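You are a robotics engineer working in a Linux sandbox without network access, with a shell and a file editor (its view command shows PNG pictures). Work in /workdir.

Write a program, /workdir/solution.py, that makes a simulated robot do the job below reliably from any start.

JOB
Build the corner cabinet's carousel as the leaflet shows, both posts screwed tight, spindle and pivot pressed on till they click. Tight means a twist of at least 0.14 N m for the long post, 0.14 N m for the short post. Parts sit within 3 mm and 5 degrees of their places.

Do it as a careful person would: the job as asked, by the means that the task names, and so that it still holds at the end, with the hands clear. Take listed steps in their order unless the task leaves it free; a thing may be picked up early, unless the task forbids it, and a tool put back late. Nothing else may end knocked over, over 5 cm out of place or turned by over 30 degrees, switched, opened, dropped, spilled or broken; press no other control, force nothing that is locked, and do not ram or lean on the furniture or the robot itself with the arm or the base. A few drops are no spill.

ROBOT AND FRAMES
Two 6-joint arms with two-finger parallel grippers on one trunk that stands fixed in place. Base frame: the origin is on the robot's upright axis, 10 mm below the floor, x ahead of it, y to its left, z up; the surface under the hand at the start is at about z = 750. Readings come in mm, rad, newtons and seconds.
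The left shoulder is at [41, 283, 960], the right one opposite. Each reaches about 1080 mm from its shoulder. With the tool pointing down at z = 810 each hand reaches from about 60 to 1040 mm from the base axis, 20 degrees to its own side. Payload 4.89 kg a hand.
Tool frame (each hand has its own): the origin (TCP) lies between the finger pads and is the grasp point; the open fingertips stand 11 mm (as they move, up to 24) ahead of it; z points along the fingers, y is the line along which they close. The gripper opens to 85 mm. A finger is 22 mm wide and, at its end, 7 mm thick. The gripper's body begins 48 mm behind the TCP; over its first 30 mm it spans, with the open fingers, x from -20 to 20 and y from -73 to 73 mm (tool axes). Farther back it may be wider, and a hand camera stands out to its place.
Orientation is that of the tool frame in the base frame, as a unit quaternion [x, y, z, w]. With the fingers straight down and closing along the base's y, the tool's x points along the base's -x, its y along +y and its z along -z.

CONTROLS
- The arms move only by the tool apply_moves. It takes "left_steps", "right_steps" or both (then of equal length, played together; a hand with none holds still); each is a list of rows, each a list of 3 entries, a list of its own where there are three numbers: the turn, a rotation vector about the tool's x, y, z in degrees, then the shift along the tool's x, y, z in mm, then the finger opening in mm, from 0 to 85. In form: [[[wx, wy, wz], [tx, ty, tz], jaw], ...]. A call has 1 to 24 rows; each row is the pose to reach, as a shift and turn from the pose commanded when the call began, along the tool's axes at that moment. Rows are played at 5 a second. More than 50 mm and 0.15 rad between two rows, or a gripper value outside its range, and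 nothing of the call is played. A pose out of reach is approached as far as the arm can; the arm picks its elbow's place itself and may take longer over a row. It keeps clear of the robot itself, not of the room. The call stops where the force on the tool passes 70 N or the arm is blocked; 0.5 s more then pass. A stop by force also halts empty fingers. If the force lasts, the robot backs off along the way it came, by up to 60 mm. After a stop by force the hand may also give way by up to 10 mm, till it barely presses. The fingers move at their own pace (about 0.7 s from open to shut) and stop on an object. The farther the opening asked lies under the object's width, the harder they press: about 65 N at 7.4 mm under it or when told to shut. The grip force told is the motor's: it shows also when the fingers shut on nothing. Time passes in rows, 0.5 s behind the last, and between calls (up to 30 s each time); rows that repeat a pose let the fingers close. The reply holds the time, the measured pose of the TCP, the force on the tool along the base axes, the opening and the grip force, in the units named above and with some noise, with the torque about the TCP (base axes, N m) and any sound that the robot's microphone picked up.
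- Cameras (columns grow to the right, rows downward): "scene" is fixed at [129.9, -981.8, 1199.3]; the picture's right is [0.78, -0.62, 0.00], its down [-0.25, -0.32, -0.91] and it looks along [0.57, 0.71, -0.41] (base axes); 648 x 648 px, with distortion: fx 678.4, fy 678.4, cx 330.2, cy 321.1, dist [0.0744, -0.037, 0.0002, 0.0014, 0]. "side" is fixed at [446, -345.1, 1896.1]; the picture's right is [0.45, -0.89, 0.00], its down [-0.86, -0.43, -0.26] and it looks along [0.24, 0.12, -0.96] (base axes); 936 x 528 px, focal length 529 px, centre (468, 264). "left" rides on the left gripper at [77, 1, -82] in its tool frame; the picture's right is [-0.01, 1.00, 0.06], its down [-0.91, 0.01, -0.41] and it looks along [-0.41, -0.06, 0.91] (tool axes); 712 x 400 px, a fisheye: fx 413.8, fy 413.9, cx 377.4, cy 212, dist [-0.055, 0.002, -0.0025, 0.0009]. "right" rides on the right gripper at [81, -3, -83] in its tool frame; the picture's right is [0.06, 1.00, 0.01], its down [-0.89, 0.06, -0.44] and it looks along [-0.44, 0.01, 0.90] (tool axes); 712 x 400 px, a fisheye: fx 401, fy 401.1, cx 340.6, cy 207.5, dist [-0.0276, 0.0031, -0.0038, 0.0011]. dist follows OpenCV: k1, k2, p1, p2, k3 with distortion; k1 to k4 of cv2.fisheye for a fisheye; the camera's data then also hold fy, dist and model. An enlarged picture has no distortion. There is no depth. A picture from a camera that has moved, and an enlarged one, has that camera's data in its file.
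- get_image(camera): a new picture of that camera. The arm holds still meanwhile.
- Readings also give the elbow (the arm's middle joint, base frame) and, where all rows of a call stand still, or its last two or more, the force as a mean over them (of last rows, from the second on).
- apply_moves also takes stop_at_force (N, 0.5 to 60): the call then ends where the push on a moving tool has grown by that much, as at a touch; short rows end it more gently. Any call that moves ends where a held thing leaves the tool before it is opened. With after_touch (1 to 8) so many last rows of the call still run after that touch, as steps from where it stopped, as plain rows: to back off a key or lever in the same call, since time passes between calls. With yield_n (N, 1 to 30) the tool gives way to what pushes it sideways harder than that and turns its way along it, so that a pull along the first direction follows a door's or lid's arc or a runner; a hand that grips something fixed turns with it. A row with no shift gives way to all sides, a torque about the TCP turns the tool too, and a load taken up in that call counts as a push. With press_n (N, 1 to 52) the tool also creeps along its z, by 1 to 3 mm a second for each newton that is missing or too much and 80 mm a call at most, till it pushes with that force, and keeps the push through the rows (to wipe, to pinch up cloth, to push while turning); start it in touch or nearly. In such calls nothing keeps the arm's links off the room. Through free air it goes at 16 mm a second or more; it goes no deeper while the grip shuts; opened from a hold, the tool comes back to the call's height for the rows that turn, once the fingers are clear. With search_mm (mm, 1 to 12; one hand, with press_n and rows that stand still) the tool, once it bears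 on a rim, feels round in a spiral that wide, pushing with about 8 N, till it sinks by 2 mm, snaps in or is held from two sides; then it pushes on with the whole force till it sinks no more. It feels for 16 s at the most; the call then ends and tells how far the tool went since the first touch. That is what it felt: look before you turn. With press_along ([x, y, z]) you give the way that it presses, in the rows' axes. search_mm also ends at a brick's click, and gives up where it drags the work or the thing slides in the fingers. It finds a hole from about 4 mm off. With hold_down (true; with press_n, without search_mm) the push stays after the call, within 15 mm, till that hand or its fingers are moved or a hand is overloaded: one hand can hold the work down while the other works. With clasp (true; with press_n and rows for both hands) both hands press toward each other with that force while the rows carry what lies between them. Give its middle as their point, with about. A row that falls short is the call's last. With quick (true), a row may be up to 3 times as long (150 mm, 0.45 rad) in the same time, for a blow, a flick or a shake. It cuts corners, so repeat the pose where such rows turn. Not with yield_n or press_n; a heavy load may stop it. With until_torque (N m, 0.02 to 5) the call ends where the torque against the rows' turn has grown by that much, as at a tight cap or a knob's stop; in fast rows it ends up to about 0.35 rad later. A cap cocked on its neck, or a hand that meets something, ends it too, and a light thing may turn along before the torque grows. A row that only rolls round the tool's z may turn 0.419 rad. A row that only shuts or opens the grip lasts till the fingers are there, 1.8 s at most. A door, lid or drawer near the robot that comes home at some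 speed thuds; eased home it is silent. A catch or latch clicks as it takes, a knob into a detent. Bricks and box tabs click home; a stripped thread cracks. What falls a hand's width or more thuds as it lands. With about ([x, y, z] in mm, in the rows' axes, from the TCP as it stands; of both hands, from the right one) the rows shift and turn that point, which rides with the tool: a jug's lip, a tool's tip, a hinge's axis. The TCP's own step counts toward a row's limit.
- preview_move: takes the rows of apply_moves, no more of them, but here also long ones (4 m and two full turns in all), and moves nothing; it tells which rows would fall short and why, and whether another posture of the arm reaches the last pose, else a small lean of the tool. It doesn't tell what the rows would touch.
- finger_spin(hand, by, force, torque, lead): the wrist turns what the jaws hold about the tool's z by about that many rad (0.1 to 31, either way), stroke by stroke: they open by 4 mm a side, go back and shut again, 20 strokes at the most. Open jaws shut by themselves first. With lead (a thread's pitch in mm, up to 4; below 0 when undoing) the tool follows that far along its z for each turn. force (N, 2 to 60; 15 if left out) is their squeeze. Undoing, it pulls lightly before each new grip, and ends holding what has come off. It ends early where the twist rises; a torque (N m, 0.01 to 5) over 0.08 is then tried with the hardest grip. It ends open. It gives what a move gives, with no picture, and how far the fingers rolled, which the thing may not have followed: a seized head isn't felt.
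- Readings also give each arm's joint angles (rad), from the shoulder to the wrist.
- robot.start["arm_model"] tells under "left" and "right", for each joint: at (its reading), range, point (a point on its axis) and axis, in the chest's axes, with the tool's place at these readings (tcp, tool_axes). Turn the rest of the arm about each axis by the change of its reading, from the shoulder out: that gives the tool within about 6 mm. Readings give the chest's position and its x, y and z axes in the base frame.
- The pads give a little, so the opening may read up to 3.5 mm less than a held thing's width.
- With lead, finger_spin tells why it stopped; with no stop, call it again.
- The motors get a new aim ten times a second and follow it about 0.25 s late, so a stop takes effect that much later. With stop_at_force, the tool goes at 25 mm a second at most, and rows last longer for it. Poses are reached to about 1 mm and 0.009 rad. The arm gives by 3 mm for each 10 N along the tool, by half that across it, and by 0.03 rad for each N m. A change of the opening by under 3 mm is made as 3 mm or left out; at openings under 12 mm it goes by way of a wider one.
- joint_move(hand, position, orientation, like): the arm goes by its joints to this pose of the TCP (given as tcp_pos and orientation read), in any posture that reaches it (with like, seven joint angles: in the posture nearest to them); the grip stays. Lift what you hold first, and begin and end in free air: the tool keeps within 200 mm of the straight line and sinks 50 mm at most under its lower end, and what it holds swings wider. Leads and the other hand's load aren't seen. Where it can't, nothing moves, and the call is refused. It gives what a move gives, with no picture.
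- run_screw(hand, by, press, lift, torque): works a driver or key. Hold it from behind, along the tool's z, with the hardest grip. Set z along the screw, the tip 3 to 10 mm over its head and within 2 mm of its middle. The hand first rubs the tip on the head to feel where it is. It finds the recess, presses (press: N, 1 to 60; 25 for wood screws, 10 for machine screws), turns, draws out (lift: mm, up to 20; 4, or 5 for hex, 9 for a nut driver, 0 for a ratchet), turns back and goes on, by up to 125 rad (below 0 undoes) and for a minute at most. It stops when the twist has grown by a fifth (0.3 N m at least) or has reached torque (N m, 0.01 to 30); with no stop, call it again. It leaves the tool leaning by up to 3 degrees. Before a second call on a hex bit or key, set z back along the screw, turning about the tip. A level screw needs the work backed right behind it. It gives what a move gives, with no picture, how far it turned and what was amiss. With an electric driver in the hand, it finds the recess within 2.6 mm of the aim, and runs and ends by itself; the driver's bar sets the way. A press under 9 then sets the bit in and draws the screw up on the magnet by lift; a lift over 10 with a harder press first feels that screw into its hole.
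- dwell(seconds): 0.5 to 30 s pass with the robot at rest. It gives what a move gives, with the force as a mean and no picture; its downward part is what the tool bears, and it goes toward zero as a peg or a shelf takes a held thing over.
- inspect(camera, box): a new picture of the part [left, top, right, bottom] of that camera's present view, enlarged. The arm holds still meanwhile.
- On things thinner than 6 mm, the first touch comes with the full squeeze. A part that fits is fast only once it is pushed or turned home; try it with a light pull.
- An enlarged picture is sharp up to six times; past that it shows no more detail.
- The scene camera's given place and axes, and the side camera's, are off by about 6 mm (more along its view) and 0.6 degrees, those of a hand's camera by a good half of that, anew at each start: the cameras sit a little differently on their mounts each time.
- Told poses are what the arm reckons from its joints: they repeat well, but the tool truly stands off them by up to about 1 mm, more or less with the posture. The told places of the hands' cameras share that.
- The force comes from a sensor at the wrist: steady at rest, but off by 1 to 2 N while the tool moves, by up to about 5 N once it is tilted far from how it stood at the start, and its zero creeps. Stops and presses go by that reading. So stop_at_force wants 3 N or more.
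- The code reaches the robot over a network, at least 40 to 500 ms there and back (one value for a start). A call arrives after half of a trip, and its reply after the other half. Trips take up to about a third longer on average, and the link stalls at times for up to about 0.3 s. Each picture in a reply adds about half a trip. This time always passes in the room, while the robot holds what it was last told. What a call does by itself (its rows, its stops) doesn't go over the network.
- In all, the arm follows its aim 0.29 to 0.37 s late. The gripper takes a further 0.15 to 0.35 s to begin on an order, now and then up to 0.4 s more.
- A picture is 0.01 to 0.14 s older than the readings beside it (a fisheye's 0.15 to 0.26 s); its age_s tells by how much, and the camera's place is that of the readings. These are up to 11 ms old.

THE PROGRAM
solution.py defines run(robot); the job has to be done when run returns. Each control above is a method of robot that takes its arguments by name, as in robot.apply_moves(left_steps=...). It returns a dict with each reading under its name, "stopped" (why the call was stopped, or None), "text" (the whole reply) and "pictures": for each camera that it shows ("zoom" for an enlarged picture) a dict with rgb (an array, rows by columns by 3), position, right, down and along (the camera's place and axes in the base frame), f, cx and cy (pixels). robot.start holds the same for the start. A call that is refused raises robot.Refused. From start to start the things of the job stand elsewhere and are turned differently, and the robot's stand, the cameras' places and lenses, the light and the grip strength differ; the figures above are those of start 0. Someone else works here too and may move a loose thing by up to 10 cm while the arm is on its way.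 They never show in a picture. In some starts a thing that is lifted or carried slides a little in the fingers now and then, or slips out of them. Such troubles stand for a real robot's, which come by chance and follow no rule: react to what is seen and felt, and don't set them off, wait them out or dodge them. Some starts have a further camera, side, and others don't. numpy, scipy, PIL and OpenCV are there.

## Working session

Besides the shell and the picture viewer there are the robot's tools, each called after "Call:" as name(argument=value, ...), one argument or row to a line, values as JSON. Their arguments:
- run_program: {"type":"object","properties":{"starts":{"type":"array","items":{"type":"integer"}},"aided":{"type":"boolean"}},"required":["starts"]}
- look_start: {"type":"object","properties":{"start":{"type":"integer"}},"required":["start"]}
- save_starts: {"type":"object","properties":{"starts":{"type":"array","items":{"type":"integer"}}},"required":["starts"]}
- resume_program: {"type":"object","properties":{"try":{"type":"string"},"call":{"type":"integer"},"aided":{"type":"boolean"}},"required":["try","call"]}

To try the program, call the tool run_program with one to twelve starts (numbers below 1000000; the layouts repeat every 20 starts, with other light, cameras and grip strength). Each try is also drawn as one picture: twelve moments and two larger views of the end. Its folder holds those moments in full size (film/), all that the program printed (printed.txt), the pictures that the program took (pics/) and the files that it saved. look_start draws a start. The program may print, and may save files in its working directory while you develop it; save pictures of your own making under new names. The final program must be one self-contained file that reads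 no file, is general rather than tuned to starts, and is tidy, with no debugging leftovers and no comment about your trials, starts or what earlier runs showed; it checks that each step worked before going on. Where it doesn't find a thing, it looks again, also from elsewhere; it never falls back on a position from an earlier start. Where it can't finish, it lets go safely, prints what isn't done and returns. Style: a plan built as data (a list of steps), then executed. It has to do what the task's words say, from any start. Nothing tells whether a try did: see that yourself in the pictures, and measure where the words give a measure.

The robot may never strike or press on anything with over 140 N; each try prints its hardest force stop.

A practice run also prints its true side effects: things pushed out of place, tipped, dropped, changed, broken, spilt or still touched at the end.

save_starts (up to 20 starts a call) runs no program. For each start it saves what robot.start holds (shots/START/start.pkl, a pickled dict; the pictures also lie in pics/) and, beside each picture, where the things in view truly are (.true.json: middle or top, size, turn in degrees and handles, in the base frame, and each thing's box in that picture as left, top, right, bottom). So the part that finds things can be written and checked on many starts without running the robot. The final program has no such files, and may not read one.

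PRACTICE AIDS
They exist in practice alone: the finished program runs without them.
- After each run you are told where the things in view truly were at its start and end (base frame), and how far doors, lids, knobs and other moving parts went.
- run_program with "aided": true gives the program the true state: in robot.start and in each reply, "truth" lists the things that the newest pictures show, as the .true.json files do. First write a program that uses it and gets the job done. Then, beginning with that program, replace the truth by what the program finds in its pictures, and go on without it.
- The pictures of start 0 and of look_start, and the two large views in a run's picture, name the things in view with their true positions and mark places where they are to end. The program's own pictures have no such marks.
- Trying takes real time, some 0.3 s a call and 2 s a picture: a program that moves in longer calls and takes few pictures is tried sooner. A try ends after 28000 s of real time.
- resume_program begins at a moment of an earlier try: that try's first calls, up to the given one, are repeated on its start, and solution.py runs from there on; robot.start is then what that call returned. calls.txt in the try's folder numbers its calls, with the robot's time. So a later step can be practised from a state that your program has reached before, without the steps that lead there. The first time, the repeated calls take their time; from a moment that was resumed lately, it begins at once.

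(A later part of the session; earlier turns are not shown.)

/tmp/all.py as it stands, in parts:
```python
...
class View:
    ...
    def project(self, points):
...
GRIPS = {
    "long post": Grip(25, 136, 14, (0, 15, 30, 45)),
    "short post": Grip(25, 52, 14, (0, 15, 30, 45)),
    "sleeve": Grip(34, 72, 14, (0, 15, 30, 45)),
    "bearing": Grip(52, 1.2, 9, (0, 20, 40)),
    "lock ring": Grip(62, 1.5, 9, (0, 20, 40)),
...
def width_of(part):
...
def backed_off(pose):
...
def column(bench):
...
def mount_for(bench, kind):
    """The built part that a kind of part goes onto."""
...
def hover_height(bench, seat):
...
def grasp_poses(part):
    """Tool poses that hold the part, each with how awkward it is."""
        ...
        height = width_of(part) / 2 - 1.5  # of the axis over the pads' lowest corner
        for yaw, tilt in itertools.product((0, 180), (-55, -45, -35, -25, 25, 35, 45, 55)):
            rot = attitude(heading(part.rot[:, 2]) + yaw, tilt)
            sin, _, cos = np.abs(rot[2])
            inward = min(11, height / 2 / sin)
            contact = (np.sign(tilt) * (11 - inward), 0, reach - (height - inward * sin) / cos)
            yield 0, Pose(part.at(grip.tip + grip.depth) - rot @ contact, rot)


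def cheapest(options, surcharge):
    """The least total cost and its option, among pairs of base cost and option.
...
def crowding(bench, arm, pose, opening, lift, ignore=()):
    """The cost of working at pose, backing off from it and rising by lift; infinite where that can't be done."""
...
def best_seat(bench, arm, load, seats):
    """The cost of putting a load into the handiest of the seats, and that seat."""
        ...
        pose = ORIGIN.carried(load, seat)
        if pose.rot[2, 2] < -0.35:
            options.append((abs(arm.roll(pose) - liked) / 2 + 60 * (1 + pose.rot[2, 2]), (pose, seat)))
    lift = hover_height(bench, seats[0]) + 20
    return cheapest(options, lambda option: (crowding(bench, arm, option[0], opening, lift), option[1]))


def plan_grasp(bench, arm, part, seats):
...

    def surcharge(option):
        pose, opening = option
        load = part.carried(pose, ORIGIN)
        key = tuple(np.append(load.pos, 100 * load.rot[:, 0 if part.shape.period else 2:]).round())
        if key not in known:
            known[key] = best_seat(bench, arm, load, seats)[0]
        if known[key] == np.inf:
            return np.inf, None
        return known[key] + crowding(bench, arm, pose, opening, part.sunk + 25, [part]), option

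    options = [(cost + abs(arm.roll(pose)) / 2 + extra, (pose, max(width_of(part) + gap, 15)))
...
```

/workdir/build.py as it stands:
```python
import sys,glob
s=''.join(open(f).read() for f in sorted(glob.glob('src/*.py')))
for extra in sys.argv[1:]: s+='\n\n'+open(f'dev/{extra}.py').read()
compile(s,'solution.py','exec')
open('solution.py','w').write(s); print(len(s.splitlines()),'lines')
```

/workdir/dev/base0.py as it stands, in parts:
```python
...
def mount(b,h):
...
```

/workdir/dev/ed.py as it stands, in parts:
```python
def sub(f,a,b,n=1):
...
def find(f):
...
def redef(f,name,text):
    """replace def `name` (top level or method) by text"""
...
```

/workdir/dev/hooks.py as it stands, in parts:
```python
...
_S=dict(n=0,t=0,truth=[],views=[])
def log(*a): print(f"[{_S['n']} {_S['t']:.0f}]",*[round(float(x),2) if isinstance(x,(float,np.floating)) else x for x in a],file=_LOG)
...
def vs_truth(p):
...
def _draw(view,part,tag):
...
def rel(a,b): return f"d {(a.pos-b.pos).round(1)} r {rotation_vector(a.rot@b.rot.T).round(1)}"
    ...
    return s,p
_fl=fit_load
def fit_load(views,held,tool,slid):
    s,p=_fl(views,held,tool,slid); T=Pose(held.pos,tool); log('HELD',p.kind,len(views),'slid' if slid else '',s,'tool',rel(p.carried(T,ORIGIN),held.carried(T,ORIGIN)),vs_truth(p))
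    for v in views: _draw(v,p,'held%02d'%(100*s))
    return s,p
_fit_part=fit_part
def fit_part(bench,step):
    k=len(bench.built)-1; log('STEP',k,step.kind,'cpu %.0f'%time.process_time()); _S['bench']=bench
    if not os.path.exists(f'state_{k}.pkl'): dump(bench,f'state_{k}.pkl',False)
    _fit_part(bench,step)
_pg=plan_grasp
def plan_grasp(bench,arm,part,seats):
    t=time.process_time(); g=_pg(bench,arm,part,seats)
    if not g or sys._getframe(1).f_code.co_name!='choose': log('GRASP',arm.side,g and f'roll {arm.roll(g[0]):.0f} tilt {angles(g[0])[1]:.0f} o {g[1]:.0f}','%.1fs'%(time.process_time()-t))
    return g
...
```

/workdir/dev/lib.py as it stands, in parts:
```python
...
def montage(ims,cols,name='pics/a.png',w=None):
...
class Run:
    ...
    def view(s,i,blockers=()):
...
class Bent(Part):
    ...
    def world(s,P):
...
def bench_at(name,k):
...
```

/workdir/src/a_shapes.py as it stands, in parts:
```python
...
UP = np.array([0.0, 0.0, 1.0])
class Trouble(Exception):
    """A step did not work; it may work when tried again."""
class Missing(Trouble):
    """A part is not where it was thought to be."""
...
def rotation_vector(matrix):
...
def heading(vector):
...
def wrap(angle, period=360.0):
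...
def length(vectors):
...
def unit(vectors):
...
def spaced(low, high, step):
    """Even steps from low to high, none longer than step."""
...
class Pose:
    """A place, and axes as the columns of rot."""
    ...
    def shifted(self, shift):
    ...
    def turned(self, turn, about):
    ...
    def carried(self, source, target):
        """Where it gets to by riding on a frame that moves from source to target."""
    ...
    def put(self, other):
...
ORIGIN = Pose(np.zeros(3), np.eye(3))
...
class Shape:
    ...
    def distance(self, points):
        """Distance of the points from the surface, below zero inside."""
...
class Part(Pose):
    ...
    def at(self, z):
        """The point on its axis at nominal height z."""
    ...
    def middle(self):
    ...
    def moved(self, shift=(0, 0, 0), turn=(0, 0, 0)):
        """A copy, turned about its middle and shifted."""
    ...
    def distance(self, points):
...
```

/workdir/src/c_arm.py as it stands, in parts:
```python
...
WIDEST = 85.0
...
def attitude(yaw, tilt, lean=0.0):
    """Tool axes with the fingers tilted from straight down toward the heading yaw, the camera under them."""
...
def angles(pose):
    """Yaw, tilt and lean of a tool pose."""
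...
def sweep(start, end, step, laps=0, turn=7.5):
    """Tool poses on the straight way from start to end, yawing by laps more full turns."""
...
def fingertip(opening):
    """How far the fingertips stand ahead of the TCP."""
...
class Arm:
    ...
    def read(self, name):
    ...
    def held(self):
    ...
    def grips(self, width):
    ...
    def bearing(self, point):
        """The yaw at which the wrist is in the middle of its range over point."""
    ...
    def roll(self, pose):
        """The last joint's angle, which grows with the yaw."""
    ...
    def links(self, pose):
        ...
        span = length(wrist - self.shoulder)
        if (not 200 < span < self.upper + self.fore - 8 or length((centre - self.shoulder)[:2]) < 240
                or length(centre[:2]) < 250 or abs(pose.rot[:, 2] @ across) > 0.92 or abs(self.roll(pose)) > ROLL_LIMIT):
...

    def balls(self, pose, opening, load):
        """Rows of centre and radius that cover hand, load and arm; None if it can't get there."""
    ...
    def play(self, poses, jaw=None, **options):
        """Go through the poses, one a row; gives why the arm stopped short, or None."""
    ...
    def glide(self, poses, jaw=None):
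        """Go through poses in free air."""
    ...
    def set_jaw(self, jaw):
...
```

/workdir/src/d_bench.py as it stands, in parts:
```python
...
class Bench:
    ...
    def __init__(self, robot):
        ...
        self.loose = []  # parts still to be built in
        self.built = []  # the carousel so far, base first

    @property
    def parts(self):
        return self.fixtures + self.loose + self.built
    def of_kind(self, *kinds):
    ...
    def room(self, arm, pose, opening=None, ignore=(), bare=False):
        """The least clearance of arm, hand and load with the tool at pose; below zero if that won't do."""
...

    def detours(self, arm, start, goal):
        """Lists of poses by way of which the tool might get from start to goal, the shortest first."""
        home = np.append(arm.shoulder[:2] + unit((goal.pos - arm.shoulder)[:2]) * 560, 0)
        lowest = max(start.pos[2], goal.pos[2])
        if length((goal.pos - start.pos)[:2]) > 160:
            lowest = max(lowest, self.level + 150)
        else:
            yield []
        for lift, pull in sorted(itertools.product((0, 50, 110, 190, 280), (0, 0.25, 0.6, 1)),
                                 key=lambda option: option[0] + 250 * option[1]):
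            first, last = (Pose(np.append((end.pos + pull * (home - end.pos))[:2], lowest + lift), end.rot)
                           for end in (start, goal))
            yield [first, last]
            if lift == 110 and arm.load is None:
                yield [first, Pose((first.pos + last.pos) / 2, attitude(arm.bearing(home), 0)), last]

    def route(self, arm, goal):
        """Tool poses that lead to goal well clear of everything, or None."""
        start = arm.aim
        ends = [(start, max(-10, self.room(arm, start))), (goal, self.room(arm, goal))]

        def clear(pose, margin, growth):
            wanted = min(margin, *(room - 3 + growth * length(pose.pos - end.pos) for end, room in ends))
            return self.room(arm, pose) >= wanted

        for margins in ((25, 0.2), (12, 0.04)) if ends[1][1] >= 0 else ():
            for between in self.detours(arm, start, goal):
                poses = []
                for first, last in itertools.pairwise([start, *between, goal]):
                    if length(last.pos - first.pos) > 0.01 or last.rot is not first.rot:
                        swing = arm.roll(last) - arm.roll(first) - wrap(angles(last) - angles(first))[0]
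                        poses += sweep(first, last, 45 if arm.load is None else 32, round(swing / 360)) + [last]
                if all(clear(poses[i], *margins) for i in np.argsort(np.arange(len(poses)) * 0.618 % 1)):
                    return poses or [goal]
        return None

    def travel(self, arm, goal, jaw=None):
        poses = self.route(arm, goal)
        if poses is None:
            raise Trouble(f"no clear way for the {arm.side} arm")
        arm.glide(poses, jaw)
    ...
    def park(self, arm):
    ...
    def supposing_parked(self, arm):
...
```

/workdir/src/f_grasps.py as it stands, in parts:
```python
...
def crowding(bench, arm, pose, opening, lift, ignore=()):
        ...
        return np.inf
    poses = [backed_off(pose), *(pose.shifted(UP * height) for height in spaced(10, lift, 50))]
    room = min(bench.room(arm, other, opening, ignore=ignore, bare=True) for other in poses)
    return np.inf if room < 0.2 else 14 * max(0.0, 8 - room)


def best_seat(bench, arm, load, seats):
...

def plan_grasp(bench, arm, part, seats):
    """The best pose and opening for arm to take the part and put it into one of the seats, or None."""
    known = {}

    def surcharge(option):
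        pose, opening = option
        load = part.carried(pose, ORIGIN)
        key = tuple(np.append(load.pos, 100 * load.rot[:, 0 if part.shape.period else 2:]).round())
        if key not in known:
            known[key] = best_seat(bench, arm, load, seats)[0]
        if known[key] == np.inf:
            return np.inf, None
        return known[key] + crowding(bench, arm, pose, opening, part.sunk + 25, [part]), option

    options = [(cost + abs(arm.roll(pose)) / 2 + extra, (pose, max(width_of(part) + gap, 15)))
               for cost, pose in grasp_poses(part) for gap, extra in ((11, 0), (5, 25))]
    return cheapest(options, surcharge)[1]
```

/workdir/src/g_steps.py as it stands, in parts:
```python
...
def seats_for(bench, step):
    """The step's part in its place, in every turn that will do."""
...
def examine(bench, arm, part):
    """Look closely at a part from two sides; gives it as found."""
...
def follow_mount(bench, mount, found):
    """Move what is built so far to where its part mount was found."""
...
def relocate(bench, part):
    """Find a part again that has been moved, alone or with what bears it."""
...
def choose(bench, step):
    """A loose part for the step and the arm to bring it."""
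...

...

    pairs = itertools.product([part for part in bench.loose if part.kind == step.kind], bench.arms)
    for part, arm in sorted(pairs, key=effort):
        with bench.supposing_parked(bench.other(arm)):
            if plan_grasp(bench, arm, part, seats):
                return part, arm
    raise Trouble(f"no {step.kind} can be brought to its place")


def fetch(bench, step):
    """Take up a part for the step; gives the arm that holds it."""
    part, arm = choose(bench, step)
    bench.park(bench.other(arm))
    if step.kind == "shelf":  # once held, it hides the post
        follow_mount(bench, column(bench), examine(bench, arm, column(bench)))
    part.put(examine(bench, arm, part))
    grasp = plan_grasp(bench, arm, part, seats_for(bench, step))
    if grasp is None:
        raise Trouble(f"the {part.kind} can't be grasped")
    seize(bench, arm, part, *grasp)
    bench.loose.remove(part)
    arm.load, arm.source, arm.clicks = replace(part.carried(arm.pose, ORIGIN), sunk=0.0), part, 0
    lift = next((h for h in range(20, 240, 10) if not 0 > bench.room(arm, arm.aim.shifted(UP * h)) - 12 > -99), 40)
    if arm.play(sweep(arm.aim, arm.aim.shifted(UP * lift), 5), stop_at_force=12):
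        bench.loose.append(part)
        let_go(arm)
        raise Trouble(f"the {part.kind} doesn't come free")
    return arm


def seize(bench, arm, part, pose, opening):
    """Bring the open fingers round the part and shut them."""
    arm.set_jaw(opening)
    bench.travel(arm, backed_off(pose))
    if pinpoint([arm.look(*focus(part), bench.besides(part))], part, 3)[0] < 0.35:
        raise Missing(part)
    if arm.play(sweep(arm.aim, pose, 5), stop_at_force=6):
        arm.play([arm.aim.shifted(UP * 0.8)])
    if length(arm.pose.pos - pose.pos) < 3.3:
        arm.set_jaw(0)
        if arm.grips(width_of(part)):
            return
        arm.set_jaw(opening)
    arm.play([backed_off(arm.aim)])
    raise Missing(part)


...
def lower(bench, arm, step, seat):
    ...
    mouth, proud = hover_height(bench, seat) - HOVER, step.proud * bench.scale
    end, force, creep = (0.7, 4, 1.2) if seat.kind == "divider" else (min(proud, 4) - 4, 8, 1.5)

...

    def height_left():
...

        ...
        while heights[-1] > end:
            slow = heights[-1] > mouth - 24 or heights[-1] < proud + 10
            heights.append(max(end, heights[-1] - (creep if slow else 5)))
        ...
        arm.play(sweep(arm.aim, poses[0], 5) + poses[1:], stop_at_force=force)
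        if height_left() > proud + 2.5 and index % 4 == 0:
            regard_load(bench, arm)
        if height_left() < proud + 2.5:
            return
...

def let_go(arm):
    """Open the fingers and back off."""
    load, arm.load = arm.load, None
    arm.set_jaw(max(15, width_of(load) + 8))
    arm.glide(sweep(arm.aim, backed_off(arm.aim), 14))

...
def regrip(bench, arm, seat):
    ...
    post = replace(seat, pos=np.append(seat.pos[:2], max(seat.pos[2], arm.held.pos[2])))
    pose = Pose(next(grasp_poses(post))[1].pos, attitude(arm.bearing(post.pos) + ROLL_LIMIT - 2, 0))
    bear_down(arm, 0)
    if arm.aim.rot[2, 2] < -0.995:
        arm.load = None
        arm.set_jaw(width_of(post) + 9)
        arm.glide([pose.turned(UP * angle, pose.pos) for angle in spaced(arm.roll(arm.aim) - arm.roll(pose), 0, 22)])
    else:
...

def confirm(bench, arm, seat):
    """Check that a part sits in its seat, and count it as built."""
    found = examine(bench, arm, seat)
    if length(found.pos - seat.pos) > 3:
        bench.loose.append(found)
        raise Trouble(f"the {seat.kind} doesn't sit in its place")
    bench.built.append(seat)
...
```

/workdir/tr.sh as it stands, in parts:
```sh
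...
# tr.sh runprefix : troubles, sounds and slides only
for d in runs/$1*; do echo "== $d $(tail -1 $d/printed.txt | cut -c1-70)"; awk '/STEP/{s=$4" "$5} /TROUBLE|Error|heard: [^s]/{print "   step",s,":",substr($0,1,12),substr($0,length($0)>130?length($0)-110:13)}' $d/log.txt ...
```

```bash
cd /workdir && cat > ln.sh <<'E'
#!/bin/bash
# ln.sh run from to [width]
awk -F'[][ ]' -v a=$2 -v b=$3 '$2>=a && $2<=b' runs/$1/log.txt | sed -E 's/ T \[[^]]*\]//; s/array//g; s/  +/ /g; s/the force on the tool changed by as muc/FORCE/' | cut -c1-${4:-190}
E
chmod +x ln.sh; ./ln.sh 014_start14 277 296; echo; ./ln.sh 014_start7 440 458
```

```text
[277 653] PIN lock ring [0.85 0.84] [788.9 385. 764.1] d [-0.3 -0. 0.9] r [ 0. -0. 0.] err [-0.1 -1. 0.4] yaw 0.0 tilt 0
[277 653] GRASP left roll 4 tilt 40 o 76 0.3s
[278 656] l 2 [717.41 366.5 853.58] [ 7.9 35.9 -0. ] F [-0.7 -0.7 1.1] o 76.4 0.1 
[279 658] l 4 [758.72 379.1 817.16] [11.8 39.8 0.2] F [-1. -1.1 1. ] o 76.4 0.1 
[280 658] PIN lock ring [0.13] [785.6 384.5 764.1] d [-3.3 -0.5 0. ] r [ 0. -0. -0.] err [65.6 3.5 0.4] yaw 0.0 tilt 0
[280 658] TROUBLE the lock ring is not where it was
[281 660] l 2 [758.62 379.1 817.16] [11.8 39.8 0.2] F [-1. -1.3 0.8] o 85.3 0.0 
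[282 663] l 8 [ 644.5 293.19 1091.24] [2.4 0.4 0.1] F [1. 0.8 0.6] o 85.3 0.0 
[284 666] l 10 [466.75 285.19 959.97] [ 2.4 36. -0.1] F [-0.6 -1.2 0.9] o 85.3 0.0 
[285 666] PIN tray [0.89 0.8 ] [756.1 315.9 740.2] d [-0.2 -0.3 0.3] r [0. 0. 0.] 
[286 669] l 2 [466.75 285.19 960.07] [ 2.4 36. -0.1] F [-0.8 -1.3 1.2] o 85.3 0.1 
[287 672] l 11 [ 680.14 351.4 1109.14] [ 8.1 -0.1 0. ] F [1. 0.3 1.1] o 85.3 0.1 
[289 675] l 10 [504.1 327.2 979.27] [ 7.8 36.1 0.1] F [-0.9 -0.9 1.4] o 85.3 0.1 
[290 675] STOCK lock ring [0.84] next 0.00 1s [(([721., 380., 770.]), 'up')]
[290 675] STEP 7 lock ring cpu 153
[291 680] l 10 [710.96 370.21 880.74] [ 8. 0. -0.2] F [0.5 0.7 0.9] o 85.3 0.0 
[293 683] l 8 [649.02 360.7 853.48] [ 8.3 35.8 -0. ] F [-0.7 -0.8 1.2] o 85.3 0.0 
[294 683] PIN lock ring [0.83 0.88] [719.9 380.1 763.9] d [-0.6 -0.2 0.1] r [ 0. -0. 0.] err [-0.1 -0.9 0.2] yaw 0.0 tilt 0
[294 683] GRASP left roll 43 tilt 40 o 76 0.3s
[295 686] l 2 [649.02 360.7 853.48] [ 8.3 35.8 -0. ] F [-0.8 -0.8 1.2] o 76.4 0.2 
[296 688] l 7 [698.93 356.45 817.03] [47.8 40.1 0.3] F [-1.4 -0.9 0.6] o 76.4 0.1 

[440 1043] PIN bearing [0.92 0.97] [709.9 91. 758.1] d [-0.2 -0. 0.9] r [0. 0. 0.] err [-1.1 -1. -0.9] yaw 0.0 tilt 0
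[440 1043] GRASP left roll 4 tilt 40 o 63 0.2s
[441 1046] l 2 [643.78 98.54 857. ] [-16.2 36.2 -0.1] F [ 0.3 0.2 -1.5] o 63.1 0.1 
[442 1047] l 3 [676.47 97.42 813.22] [-12.1 40. 0.1] F [ 0.1 0.4 -1.3] o 63.1 0.0 
[443 1047] PIN bearing [0.13] [710. 96. 758.3] d [0.1 5. 0.2] r [ 0. -0. 0.] err [-45. 41. -0.7] yaw 0.0 tilt 0
[443 1047] TROUBLE the bearing is not where it was
[444 1050] l 2 [676.47 97.62 813.12] [-12.1 40.1 0.1] F [ 0.2 0.7 -1.3] o 85.2 0.0 
[445 1053] l 8 [ 674.06 83.95 1094.99] [-16.4 -0.1 -0.1] F [ 0.4 0.3 -0.1] o 85.2 0.0 
[447 1057] l 10 [493.56 136.46 977.18] [-16. 35.9 0. ] F [ 0.1 0.8 -0.7] o 85.2 0.1 
[448 1057] PIN tray [0.99 0.85] [762.4 76.1 735.3] d [ 0.1 -0.1 -0.2] r [ 0. 0. -0.] 
[449 1060] l 2 [493.66 136.46 977.38] [-16. 35.9 0. ] F [ 0.4 0.9 -0.9] o 85.2 0.0 
[450 1062] l 6 [ 621.05 98.95 1114.29] [-16.4 -0.1 0. ] F [ 0.3 0.7 -0.4] o 85.2 0.1 
[452 1065] l 10 [440.85 151.67 997.18] [-16.5 36. 0.1] F [ 0.1 0.7 -1.1] o 85.2 0.0 
[453 1065] STOCK bearing [0.85] next 0.00 4s [(([754., 54., 762.]), 'up')]
[453 1065] STEP 10 bearing cpu 156
[454 1073] l 13 [753.64 41.97 877.69] [-17.8 0.1 -0.1] F [0.2 0.3 0.3] o 85.2 0.1 
[456 1076] l 6 [688.25 63.67 857.1 ] [-17.9 36.4 0. ] F [ 0.4 0.6 -0.9] o 85.2 0.0 
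[457 1076] PIN bearing [0.89 0.95] [754.4 53.7 757.9] d [ 0.5 -0. 0.5] r [ 0. 0. -0.] err [-0.6 -1.3 -1.2] yaw 0.0 tilt 0
[457 1076] GRASP left roll -6 tilt 40 o 63 0.2s
[458 1079] l 2 [688.35 63.47 857. ] [-17.9 36.2 -0. ] F [ 0.4 0.8 -1.1] o 63.1 0.0 
```

```bash
cd /workdir && cat > dev/t13.py <<'E'
exec(open('/workdir/dev/lib.py').read())
for name in ('014_start12','014_start14','014_start8'):
  b=bench_at(name,17); part=[p for p in b.loose if p.kind=='spindle'][0]; seats=seats_for(b,PLAN[17])
  print(name,part.middle,heading(part.rot[:,2]),[round(t.distance(part.middle)) for t in b.fixtures],seats[0].pos)
  for arm in b.arms[1:]:
    for c,p in grasp_poses(part): 
        print(arm.side,angles(p).round(),round(arm.roll(p)),'room %.1f'%b.room(arm,p,28,[part]),'pick %.0f'%crowding(b,arm,p,28,25,[part]),'seat %.0f'%best_seat(b,arm,part.carried(p,ORIGIN),seats)[0])
E
python3 dev/t13.py
```

```text
014_start12 [ 772.81 -215.37  755.26] -20.09445250406747 [211, 27, 301] [538.66 -30.36 999.31]
right [-20. -55.   0.] -12 room -inf pick inf seat 11
right [-20. -45.   0.] -15 room -inf pick inf seat 18
right [-20. -35.  -0.] -18 room -5.8 pick inf seat 26
right [-20. -25.  -0.] -20 room -5.3 pick inf seat 35
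right [-20.  25.   0.] -27 room -12.5 pick inf seat inf
right [-20.  35.   0.] -27 room -26.8 pick inf seat inf
right [-20.  45.   0.] -25 room -44.3 pick inf seat inf
right [-20.  55.  -0.] -22 room -42.1 pick inf seat inf
right [160. -55.   0.] 158 room -42.1 pick inf seat inf
right [160. -45.   0.] 155 room -44.3 pick inf seat inf
right [160. -35.   0.] 153 room -26.8 pick inf seat inf
right [160. -25.   0.] 153 room -12.5 pick inf seat inf
right [160.  25.   0.] 160 room -5.3 pick inf seat 42
right [160.  35.   0.] 162 room -5.8 pick inf seat 36
right [160.  45.   0.] 165 room -inf pick inf seat 26
right [160.  55.  -0.] 168 room -inf pick inf seat 11
014_start14 [ 801.58 -282.88  752.89] 85.15635631725324 [232, 27, 400] [ 521.92    6.15 1025.1 ]
right [ 85. -55.   0.] 57 room -6.6 pick inf seat 13
right [ 85. -45.   0.] 65 room -5.7 pick inf seat 20
right [ 85. -35.   0.] 70 room -5.7 pick inf seat 28
right [ 85. -25.  -0.] 75 room -5.9 pick inf seat 36
right [85. 25.  0.] 93 room -1.8 pick inf seat inf
right [85. 35.  0.] 97 room -1.1 pick inf seat inf
right [85. 45.  0.] 102 room -1.3 pick inf seat inf
right [85. 55. -0.] 108 room -9.3 pick inf seat inf
right [-95. -55.   0.] -72 room -6.6 pick inf seat inf
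right [-95. -45.   0.] -78 room -1.3 pick inf seat inf
right [-95. -35.   0.] -83 room -1.1 pick inf seat inf
right [-95. -25.   0.] -87 room -1.8 pick inf seat inf
right [-95.  25.   0.] -105 room -5.9 pick inf seat 45
right [-95.  35.   0.] -110 room -5.7 pick inf seat 35
right [-95.  45.   0.] -115 room -9.0 pick inf seat 29
right [-95.  55.   0.] -123 room -14.3 pick inf seat 14
014_start8 [ 632.19 -662.55  753.35] -3.733550036640268 [245, 37, 452] [ 580.17 -240.3  1007.19]
right [ -4. -55.   0.] 14 room -4.4 pick inf seat 14
right [ -4. -45.  -0.] 18 room 1.2 pick 0 seat 21
right [ -4. -35.   0.] 21 room 2.0 pick 0 seat 29
right [ -4. -25.   0.] 25 room 2.0 pick 0 seat 37
right [-4. 25.  0.] 35 room 2.0 pick 0 seat inf
right [-4. 35.  0.] 35 room 2.0 pick 0 seat inf
right [-4. 45.  0.] 34 room 1.9 pick 0 seat inf
right [-4. 55.  0.] 31 room -9.3 pick inf seat inf
right [176. -55.   0.] -149 room 1.9 pick 0 seat inf
right [176. -45.   0.] -146 room 1.9 pick 0 seat inf
right [176. -35.   0.] -145 room 2.0 pick 0 seat inf
right [176. -25.   0.] -145 room 2.0 pick 0 seat inf
right [176.  25.   0.] -155 room 2.0 pick 0 seat 38
right [176.  35.   0.] -159 room 2.0 pick 0 seat 27
right [176.  45.   0.] -162 room -6.7 pick inf seat 19
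right [176.  55.   0.] -166 room -13.4 pick inf seat 13
```

```bash
cd /workdir && cat > dev/t13.py <<'E'
exec(open('/workdir/dev/lib.py').read())
b=bench_at('014_start1',5); step=PLAN[5]; part,arm=choose(b,step); print(arm.side,part.pos)
g=plan_grasp(b,arm,part,seats_for(b,step)); b.loose.remove(part); arm.load=replace(part.carried(g[0],ORIGIN),sunk=0); arm.aim=g[0].shifted(UP*40); arm.reply=dict(arm.reply,right_opening=4.0)
c,seat=best_seat(b,arm,arm.load,seats_for(b,step)); above=ORIGIN.carried(arm.load,seat).shifted(UP*(hover_height(b,seat)+18)); mount=mount_for(b,'divider')
print([round(b.room(arm,arm.aim.shifted(UP*h)),1) for h in range(0,100,10)])
for t in (0,50,-50,35,-35):
    p=above.turned(UP*t,mount.pos); print(t,p.pos,angles(p),arm.roll(p),b.room(arm,p),b.route(arm,p) is not None)
print([(p.kind,p.pos.round(),round(p.distance(arm.balls(arm.aim,4,arm.load)[:,:3]).min())) for p in b.parts if length(p.pos-arm.aim.pos)<200])
E
python3 dev/t13.py
```

```text
right [ 919.17 -236.75  736.2 ]
[np.float64(22.9), np.float64(32.9), np.float64(34.1), np.float64(37.6), 40.0, 40.0, 40.0, 40.0, 40.0, 40.0]
0 [ 512.05 -162.73  898.97] [33.95 -0.   -0.  ] 19.24069697136321 13.165709356407293 False
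50 [ 569.52 -197.33  898.97] [83.95 -0.   -0.  ] 74.29513945206412 12.941716103914803 True
-50 [501.62 -96.47 898.97] [-16.05  -0.    -0.  ] -38.10361686745291 13.006684630369918 True
35 [ 549.38 -192.47  898.97] [68.95 -0.   -0.  ] 58.39841029381562 13.038344103085766 True
-35 [ 498.54 -116.95  898.97] [-1.05 -0.   -0.  ] -21.13147095227032 13.088941834100519 False
[('tray', array([ 926., -272.,  732.]), 23), ('divider', array([ 900., -126.,  736.]), 98), ('divider', array([ 913., -200.,  736.]), 31), ('divider', array([ 906., -163.,  735.]), 66), ('lock ring', array([ 981., -290.,  754.]), 33), ('bearing', array([ 897., -302.,  754.]), 35), ('pivot', array([ 920., -370.,  754.]), 106), ('spindle', array([ 860., -386.,  744.]), 140)]
```

```bash
cd /workdir
python3 - <<'E'
exec(open('dev/ed.py').read())
redef('d','detours','''
    def detours(self, arm, start, goal):
        """Lists of poses by way of which the tool might get from start to goal, the shortest first."""
        home = np.append(arm.shoulder[:2] + unit((goal.pos - arm.shoulder)[:2]) * 560, 0)
        far = length((goal.pos - start.pos)[:2]) > 160
        lowest = max(start.pos[2], goal.pos[2], self.level + 150 * far)
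        options = [] if far else [(-1, [])]
        for lift in (0, 50, 110, 190, 280):
            firsts, lasts = ([(pull, Pose(np.append((end.pos + pull * (home - end.pos))[:2], lowest + lift), end.rot))
                              for pull in (0, 0.25, 0.6, 1)] for end in (start, goal))
            for (pull, first), (more, last) in itertools.product(firsts, lasts):
                effort = lift + 150 * (pull + more)
                hanging = Pose((first.pos + last.pos) / 2, attitude(arm.bearing(home), 0))
                options += [(effort, [first, last]), (effort + 300, [first, hanging, last])]
        return [between for _, between in sorted(options, key=lambda option: option[0])]
''')
redef('d','route','''
    def route(self, arm, goal):
        """Tool poses that lead to goal well clear of everything, or None."""
        start = arm.aim
        ends = [(start, max(-10, self.room(arm, start))), (goal, self.room(arm, goal))]

        @functools.cache
        def leg(first, last, margin, growth):
            swing = arm.roll(last) - arm.roll(first) - wrap(angles(last) - angles(first))[0]
            poses = sweep(first, last, 45 if arm.load is None else 32, round(swing / 360))
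            for index in np.argsort((np.arange(len(poses)) + 1) * 0.618 % 1):
                wanted = min(margin, *(room - 3 + growth * length(poses[index].pos - end.pos) for end, room in ends))
                if max(-10, self.room(arm, poses[index])) < wanted:
                    return None
            return [*poses, last]

        for margins in ((25, 0.2), (12, 0.04)) if ends[1][1] >= 0 else ():
            for between in self.detours(arm, start, goal):
                pairs = [(first, last) for first, last in itertools.pairwise([start, *between, goal])
                         if length(last.pos - first.pos) > 0.01 or last.rot is not first.rot]
                if all(leg(*pair, *margins) for pair in pairs[-1:] + pairs[:-1]):
                    return [pose for pair in pairs for pose in leg(*pair, *margins)] or [goal]
        return None
''')
sub('d','''        self.built = []  # the carousel so far, base first
''','''        self.built = []  # the carousel so far, base first
        self.vacant = []  # places on the bench from which a shelf has been taken
        self.failed = []  # tool poses at which a grasp has not worked
''')
sub('c','self.upper + self.fore - 8','self.upper + self.fore - 5')
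sub('f','''        for yaw, tilt in itertools.product((0, 180), (-55, -45, -35, -25, 25, 35, 45, 55)):
            rot = attitude(heading(part.rot[:, 2]) + yaw, tilt)
            sin, _, cos = np.abs(rot[2])
            inward = min(11, height / 2 / sin)
''','''        for yaw, tilt in itertools.product((0, 180), (0, 15, -15, 25, -25, 35, -35, 45, -45, 55, -55)):
            rot = attitude(heading(part.rot[:, 2]) + yaw, tilt)
            sin, _, cos = np.abs(rot[2])
            inward = min(11, height / 2 / max(sin, 0.01))
''')
sub('f','''            yield 0, Pose(part.at''','''            yield abs(tilt) / 4, Pose(part.at''')
sub('f','if pose.rot[2, 2] < -0.35:','if pose.rot[2, 2] < -0.4:')
sub('f','''        return known[key] + crowding(bench, arm, pose, opening, part.sunk + 25, [part]), option
''','''        failures = sum(length(other.pos - pose.pos) + length(rotation_vector(other.rot.T @ pose.rot)) < 15
                       for other in bench.failed)
        return known[key] + crowding(bench, arm, pose, opening, part.sunk + 45, [part]) + 300 * failures, option
''')
s=open(find('f')).read()
s+='''

def spare_seats(bench, arm, part, seats):
    """The part as it rests now, but on a vacant stretch of the bench, turned so that arm can seat it from there."""
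    under = np.append(part.middle[:2], part.world(part.shape.skin)[:, 2].min())
    laid = [replace(part.moved(place - under, UP * turn), sunk=0.0)
            for place, turn in itertools.product(bench.vacant, range(0, 360, 30))]
    grasps = [(spare, plan_grasp(bench, arm, spare, seats)) for spare in laid]
    return [spare for spare, grasp in grasps if grasp and abs(arm.roll(grasp[0])) < 100]
'''
open(find('f'),'w').write(s)
sub('g','''    for part, arm in sorted(pairs, key=effort):
        with bench.supposing_parked(bench.other(arm)):
            if plan_grasp(bench, arm, part, seats):
                return part, arm
''','''    for direct, (part, arm) in itertools.product((True, False), sorted(pairs, key=effort)):
        with bench.supposing_parked(bench.other(arm)):
            if plan_grasp(bench, arm, part, seats if direct else spare_seats(bench, arm, part, seats)):
                return part, arm
''')
sub('f','''    lift = hover_height(bench, seats[0]) + 20
    return cheapest(options, lambda option: (crowding(bench, arm, option[0], opening, lift), option[1]))
''','''
    def surcharge(option):
        pose, seat = option
        return crowding(bench, arm, pose, opening, hover_height(bench, seat) + 20), seat

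    return cheapest(options, surcharge)
''')
redef('g','fetch','''
def fetch(bench, step):
    """Take up a part for the step, first laying it elsewhere if it lies awkwardly; gives the arm that holds it."""
    part, arm = choose(bench, step)
    bench.park(bench.other(arm))
    if step.kind == "shelf":  # once held, it hides the post
        follow_mount(bench, column(bench), examine(bench, arm, column(bench)))
    seats = seats_for(bench, step)
    part.put(examine(bench, arm, part))
    if not plan_grasp(bench, arm, part, seats):
        spares = spare_seats(bench, arm, part, seats)
        take(bench, arm, part, spares)
        part = arm.source = best_seat(bench, arm, arm.load, spares)[1] or part
        put_back(bench, arm)
        part.put(examine(bench, arm, part))
    take(bench, arm, part, seats)
    return arm


def take(bench, arm, part, seats):
    """Grasp the part so that it can go into one of the seats, and lift it."""
    grasp = plan_grasp(bench, arm, part, seats)
    if grasp is None:
        raise Trouble(f"the {part.kind} can't be grasped")
    seize(bench, arm, part, *grasp)
    bench.loose.remove(part)
    arm.load, arm.source, arm.clicks = replace(part.carried(arm.pose, ORIGIN), sunk=0.0), part, 0
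    start = arm.aim
    if arm.play(sweep(start, start.shifted(UP * 10), 4)) or arm.read("force")[2] < -12:
        arm.play(sweep(arm.aim, start, 4))
        bench.loose.append(part)
        let_go(arm)
        raise Trouble(f"the {part.kind} doesn't come free")
    lift = next((h for h in range(20, 240, 10) if not 0 > bench.room(arm, start.shifted(UP * h)) - 12 > -99), 40)
    arm.glide(sweep(arm.aim, start.shifted(UP * lift), 8))
''')
sub('g','''    arm.play([backed_off(arm.aim)])
    raise Missing(part)''','''    bench.failed.append(pose)
    arm.play(sweep(arm.aim, backed_off(arm.aim), 14))
    raise Missing(part)''')
sub('g','''    end, force, creep =''','''    deep = proud + np.clip(mouth - 24, 2.5, 13)  # from here on, nothing but its seat can stop it
    end, force, creep =''')
sub('g','''        if height_left() > proud + 2.5 and index % 4 == 0:
            regard_load(bench, arm)
        if height_left() < proud + 2.5:''','''        if height_left() > deep and index % 4 == 0:
            regard_load(bench, arm)
        if height_left() < deep:''')
sub('g','heights[-1] < proud + 10','heights[-1] < deep')
sub('g','''    confirm(bench, arm, seat)


def carry''','''    confirm(bench, arm, seat)
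    if step.kind == "shelf":
        bench.vacant.append(arm.source.pos)


def carry''')
f='dev/hooks.py'; s=open(f).read()
a=s.index('_fl=fit_load'); b=s.index('_fit_part=fit_part')
s=s[:a]+'''_fl=fit_load
def fit_load(views,held,tool,slid):
    s,p=_fl(views,held,tool,slid); _S['fl'].append(round(s,2)); _S['flv']=views; return s,p
def _held(fn,tag):
    def f(bench,arm,*a):
        _S['fl']=[]; was=arm.held; r=fn(bench,arm,*a); p=arm.held
        log(tag,p.kind,_S['fl'],rel(p,was),vs_truth(p),'SLID' if length(p.pos-was.pos)>2.5 or r is False else '')
        for v in _S['flv']: _draw(v,p,'held')
        return r
    return f
regard_load=_held(regard_load,'HELD'); ask_other_hand=_held(ask_other_hand,'OTHER')
'''+s[b:]
s=s.replace("if not g or sys._getframe(1).f_code.co_name!='choose':","if sys._getframe(1).f_code.co_name=='take':")
open(f,'w').write(s)
E
sed -i 's/TROUBLE|Error/TROUBLE|SLID|OTHER|Error/; s/substr(\$0,1,12),substr(\$0,length(\$0)>130?length(\$0)-110:13)/(length($0)>170?substr($0,1,11) ".." substr($0,length($0)-120):$0)/' tr.sh
python3 dev/t13.py | cut -c1-100 | sed -n 3,7p
cat > dev/t14.py <<'E'
exec(open('/workdir/dev/lib.py').read())
for name in ('014_start12','014_start14','014_start8'):
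  b=bench_at(name,17); b.vacant=[p.pos for p in bench_at(name,0).of_kind('shelf')]; t=time.time(); part,arm=choose(b,PLAN[17]); seats=seats_for(b,PLAN[17])
  g=plan_grasp(b,arm,part,seats); print(name,arm.side,time.time()-t,g and angles(g[0]))
  sp=spare_seats(b,arm,part,seats); g=plan_grasp(b,arm,part,sp); s=best_seat(b,arm,part.carried(g[0],ORIGIN),sp)[1]; g2=plan_grasp(b,arm,s,seats); print(len(sp),angles(g[0]),g[1],b.room(arm,g[0],g[1],[part]),s.middle,angles(g2[0]),arm.roll(g2[0]))
E
python3 dev/t14.py
```

```text
0 [ 512.05 -162.73  898.97] [33.95 -0.   -0.  ] 19.24069697136321 13.165709356407293 True
50 [ 569.52 -197.33  898.97] [83.95 -0.   -0.  ] 74.29513945206412 12.941716103914803 True
-50 [501.62 -96.47 898.97] [-16.05  -0.    -0.  ] -38.10361686745291 13.006684630369918 True
35 [ 549.38 -192.47  898.97] [68.95 -0.   -0.  ] 58.39841029381562 13.038344103085766 True
-35 [ 498.54 -116.95  898.97] [-1.05 -0.   -0.  ] -21.13147095227032 13.088941834100519 TrueTraceback (most recent call last):
  File "/workdir/dev/t14.py", line 3, in <module>
    b=bench_at(name,17); b.vacant=[p.pos for p in bench_at(name,0).of_kind('shelf')]; t=time.time(); part,arm=choose(b,PLAN[17]); seats=seats_for(b,PLAN[17])
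                                                                                                              ~~~~~~^^^^^^^^^^^^
  File "/tmp/all.py", line 1381, in choose
    raise Trouble(f"no {step.kind} can be brought to its place")
Trouble: no spindle can be brought to its place
```

```bash
cd /workdir && cat > dev/t13.py <<'E'
exec(open('/workdir/dev/lib.py').read())
ims=[]
for name in ('014_start12','014_start14'):
  b=bench_at(name,17); b.vacant=[p.pos for p in bench_at(name,0).of_kind('shelf')]; part=[p for p in b.loose if p.kind=='spindle'][0]; seats=seats_for(b,PLAN[17]); arm=b.arms[1]
  sp=spare_seats(b,arm,part,seats); print(name,b.scale,len(sp),b.level,part.middle,b.fixtures[1].pos,b.fixtures[1].distance(part.marks).min())
  for c,p in list(grasp_poses(part))[:3]: 
        o=width_of(part)+5; balls=arm.balls(p,o,None); d=b.fixtures[1].distance(balls[:,:3])-balls[:,3]; i=d.argmin()
        print(angles(p).round(),'room %.1f'%b.room(arm,p,o,[part]),d[i].round(1),(balls[i,:3]-p.pos)@p.rot,'pick %.0f'%crowding(b,arm,p,o,45,[part]),'seat %.0f'%best_seat(b,arm,part.carried(p,ORIGIN),sp)[0])
  r=Run(name); vs=[r.view(i) for i,m in enumerate(r.meta) if m['radius']==165]; v=min(vs,key=lambda v:length(v.point-part.middle)); u=v.project(part.middle).astype(int).clip(130,580); ims.append(cv2.resize(v.img[u[1]-130:u[1]+130,u[0]-130:u[0]+130],(520,520)))
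montage(ims,2)
E
python3 dev/t13.py
```

```text
014_start12 0.9388988608314199 17 743.9558408941286 [ 772.81 -215.37  755.26] [ 884.28 -217.83  743.69] 8.051776358749507
[-20.  -0.   0.] room -3.9 -3.9 [-8.   25.5   7.83] pick inf seat 5
[-20.  15.   0.] room -0.5 -0.5 [-8.   25.5   7.83] pick inf seat 8
[-20. -15.   0.] room -4.9 -4.9 [-8.   25.5   7.83] pick inf seat 6
014_start14 1.0463840075168824 15 740.688476287178 [ 801.58 -282.88  752.89] [ 880.71 -155.58  740.86] 11.331359341910403
[85. -0.  0.] room -5.3 -5.3 [ -8.   -26.5    7.68] pick inf seat 1
[85. 15.  0.] room -3.8 -3.8 [ -8.   -26.5    7.68] pick inf seat 3
[ 85. -15.  -0.] room -5.9 -5.9 [ -8.   -26.5    7.68] pick inf seat 3
```

View /workdir/pics/a.png

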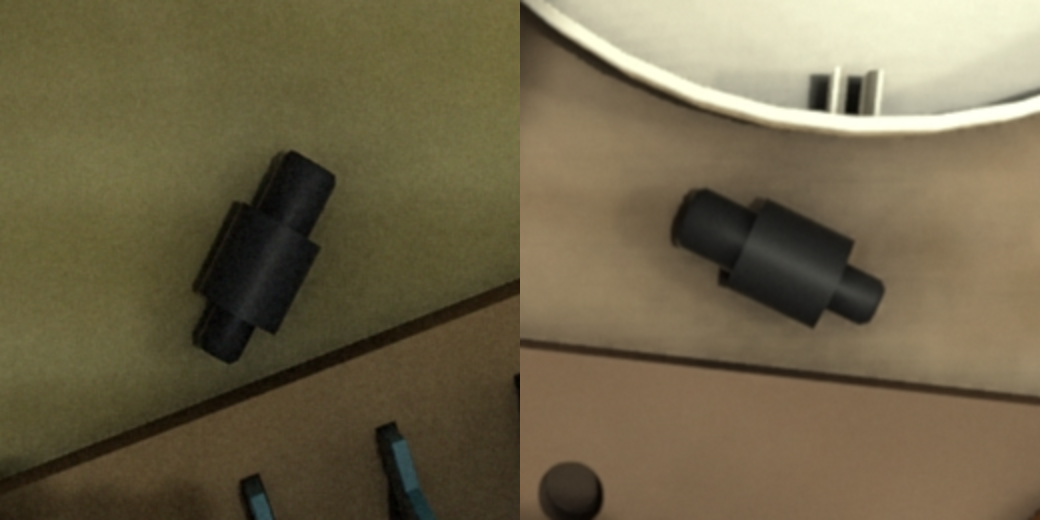

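```bash
cd /workdir && python3 - <<'E'
exec(open('dev/ed.py').read())
redef('f','grasp_poses','''
def upright_grasps(part):
    """Ways to hold an upright part: how awkward each is, the tool's pose and the width held."""
    grip, width = GRIPS[part.kind], width_of(part)
    yaws = {"divider": (0, 180), "shelf": (45, 135, 225, 315)}.get(part.kind, range(0, 360, 12))
    for yaw, tilt in itertools.product(yaws, grip.tilts):
        rot = attitude(heading(part.rot[:, 0]) + yaw, tilt)
        contact = part.at(grip.tip) + UP * (np.abs(rot[2]) @ (11, 0, grip.depth))
        yield 4 * abs(tilt), Pose(contact - rot[:, 2] * (fingertip(width) - grip.depth), rot), width


def lying_grasps(part):
    """The same for a round part on its side: across it, with the tool leaning along it, or end to end."""
    grip, width, span = GRIPS[part.kind], width_of(part), part.shape.height * part.scale
    depths = (0, width / 2 - 1.5), (30, 5.0)  # of the pads' lowest corner under the part's axis
    tilts = 0, 15, -15, 25, -25, 35, -35, 45, -45, 55, -55
    for yaw, tilt, (cost, depth), share in itertools.product((0, 180), tilts, depths, (0, -0.12, -0.24, 0.1)):
        rot = attitude(heading(part.rot[:, 2]) + yaw, tilt)
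        sin, _, cos = np.abs(rot[2])
        inward = min(11, depth / 2 / max(sin, 0.01))
        contact = (np.sign(tilt) * (11 - inward), 0, fingertip(width) - (depth - inward * sin) / cos)
        place = part.at(grip.tip + grip.depth + share * part.shape.height)
        if not cost or abs(tilt) < 20:
            yield cost + abs(tilt) / 4 + 100 * abs(share), Pose(place - rot @ contact, rot), width
    for yaw in (90, -90) if span < 68 else ():
        rot = attitude(heading(part.rot[:, 2]) + yaw, 0)
        yield 150, Pose(part.middle + UP * (fingertip(span) - 7), rot), span
''')
redef('f','plan_grasp','''
def plan_grasp(bench, arm, part, seats):
    """The best pose, opening and width for arm to take the part and put it into one of the seats, or None."""
    known = {}

    def surcharge(option):
        pose, opening, _ = option
        load = part.carried(pose, ORIGIN)
        key = tuple(np.append(load.pos, 100 * load.rot[:, 0 if part.shape.period else 2:]).round())
        if key not in known:
            known[key] = best_seat(bench, arm, load, seats)[0]
        if known[key] == np.inf:
            return np.inf, None
        failures = sum(length(other.pos - pose.pos) + length(rotation_vector(other.rot.T @ pose.rot)) < 15
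                       for other in bench.failed)
        return known[key] + crowding(bench, arm, pose, opening, part.sunk + 45, [part]) + 300 * failures, option

    grasps = upright_grasps(part) if part.upright else lying_grasps(part) if abs(part.rot[2, 2]) < 0.1 else []
    options = [(cost + abs(arm.roll(pose)) / 2 + extra, (pose, max(width + gap, 15), width))
               for cost, pose, width in grasps for gap, extra in ((11, 0), (5, 25))]
    return cheapest(options, surcharge)[1]
''')
sub('f','''    poses = [backed_off(pose), *(pose.shifted(UP * height) for height in spaced(10, lift, 50))]
    room = min(bench.room(arm, other, opening, ignore=ignore, bare=True) for other in poses)
    return np.inf if room < 0.2 else 14 * max(0.0, 8 - room)
''','''    poses = [backed_off(pose), *(pose.shifted(UP * height) for height in spaced(10, lift, 50))]
    room = min(bench.room(arm, other, opening, ignore=ignore, bare=True) for other in poses)
    snug = bench.room(arm, pose, min(WIDEST, opening + 4), ignore=ignore, bare=True) < 0.2
    return np.inf if room < 0.2 else 14 * max(0.0, 8 - room) + 60 * snug
''')
sub('g','def seize(bench, arm, part, pose, opening):','def seize(bench, arm, part, pose, opening, width):')
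sub('g','arm.grips(width_of(part))','arm.grips(width)')
sub('g','''    load, arm.load = arm.load, None
    arm.set_jaw(max(15, width_of(load) + 8))
''','''    arm.load = None
    arm.set_jaw(max(15, arm.opening + 9))
''')
sub('g','next(grasp_poses(post))','next(upright_grasps(post))')
E
python3 dev/t14.py
```

```text
014_start12 right 4.744666814804077 [-20.09 -35.    -0.  ]
17 [-20.09  -0.     0.  ] 32.59467379912266 1.7800282637765505 [ 593.91 -377.49  754.83] [-20.09 -55.     0.  ] -4.144740083806221
014_start14 right 43.99618864059448 None
15 [-94.84 -35.     0.  ] 29.066832172888297 1.3766243103924403 [ 627.67 -317.61  753.22] [-4.84 45.    0.  ] -1.7145745708784301
014_start8 right 0.8643321990966797 [ -3.73 -45.    -0.  ]
16 [-3.73 -0.    0.  ] 33.52372548295615 2.5463163384349627 [ 448.17 -583.83  752.91] [-33.73 -55.     0.  ] 2.889864511732793
```

```bash
cd /workdir && python3 - <<'E'
exec(open('dev/ed.py').read())
sub('f','''        if key not in known:
            known[key] = best_seat(bench, arm, load, seats)[0]
        if known[key] == np.inf:
''','''        if key not in known and bench.room(arm, pose, opening, [part]) > 0:
            known[key] = best_seat(bench, arm, load, seats)[0]
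        if known.get(key, np.inf) == np.inf:
''')
E
python3 dev/t14.py | grep 014; python3 build.py hooks
```

```text
014_start12 right 2.2269792556762695 [-20.09 -35.    -0.  ]
014_start14 right 15.981350183486938 None
014_start8 right 0.7914211750030518 [ -3.73 -45.    -0.  ]
1848 lines
```

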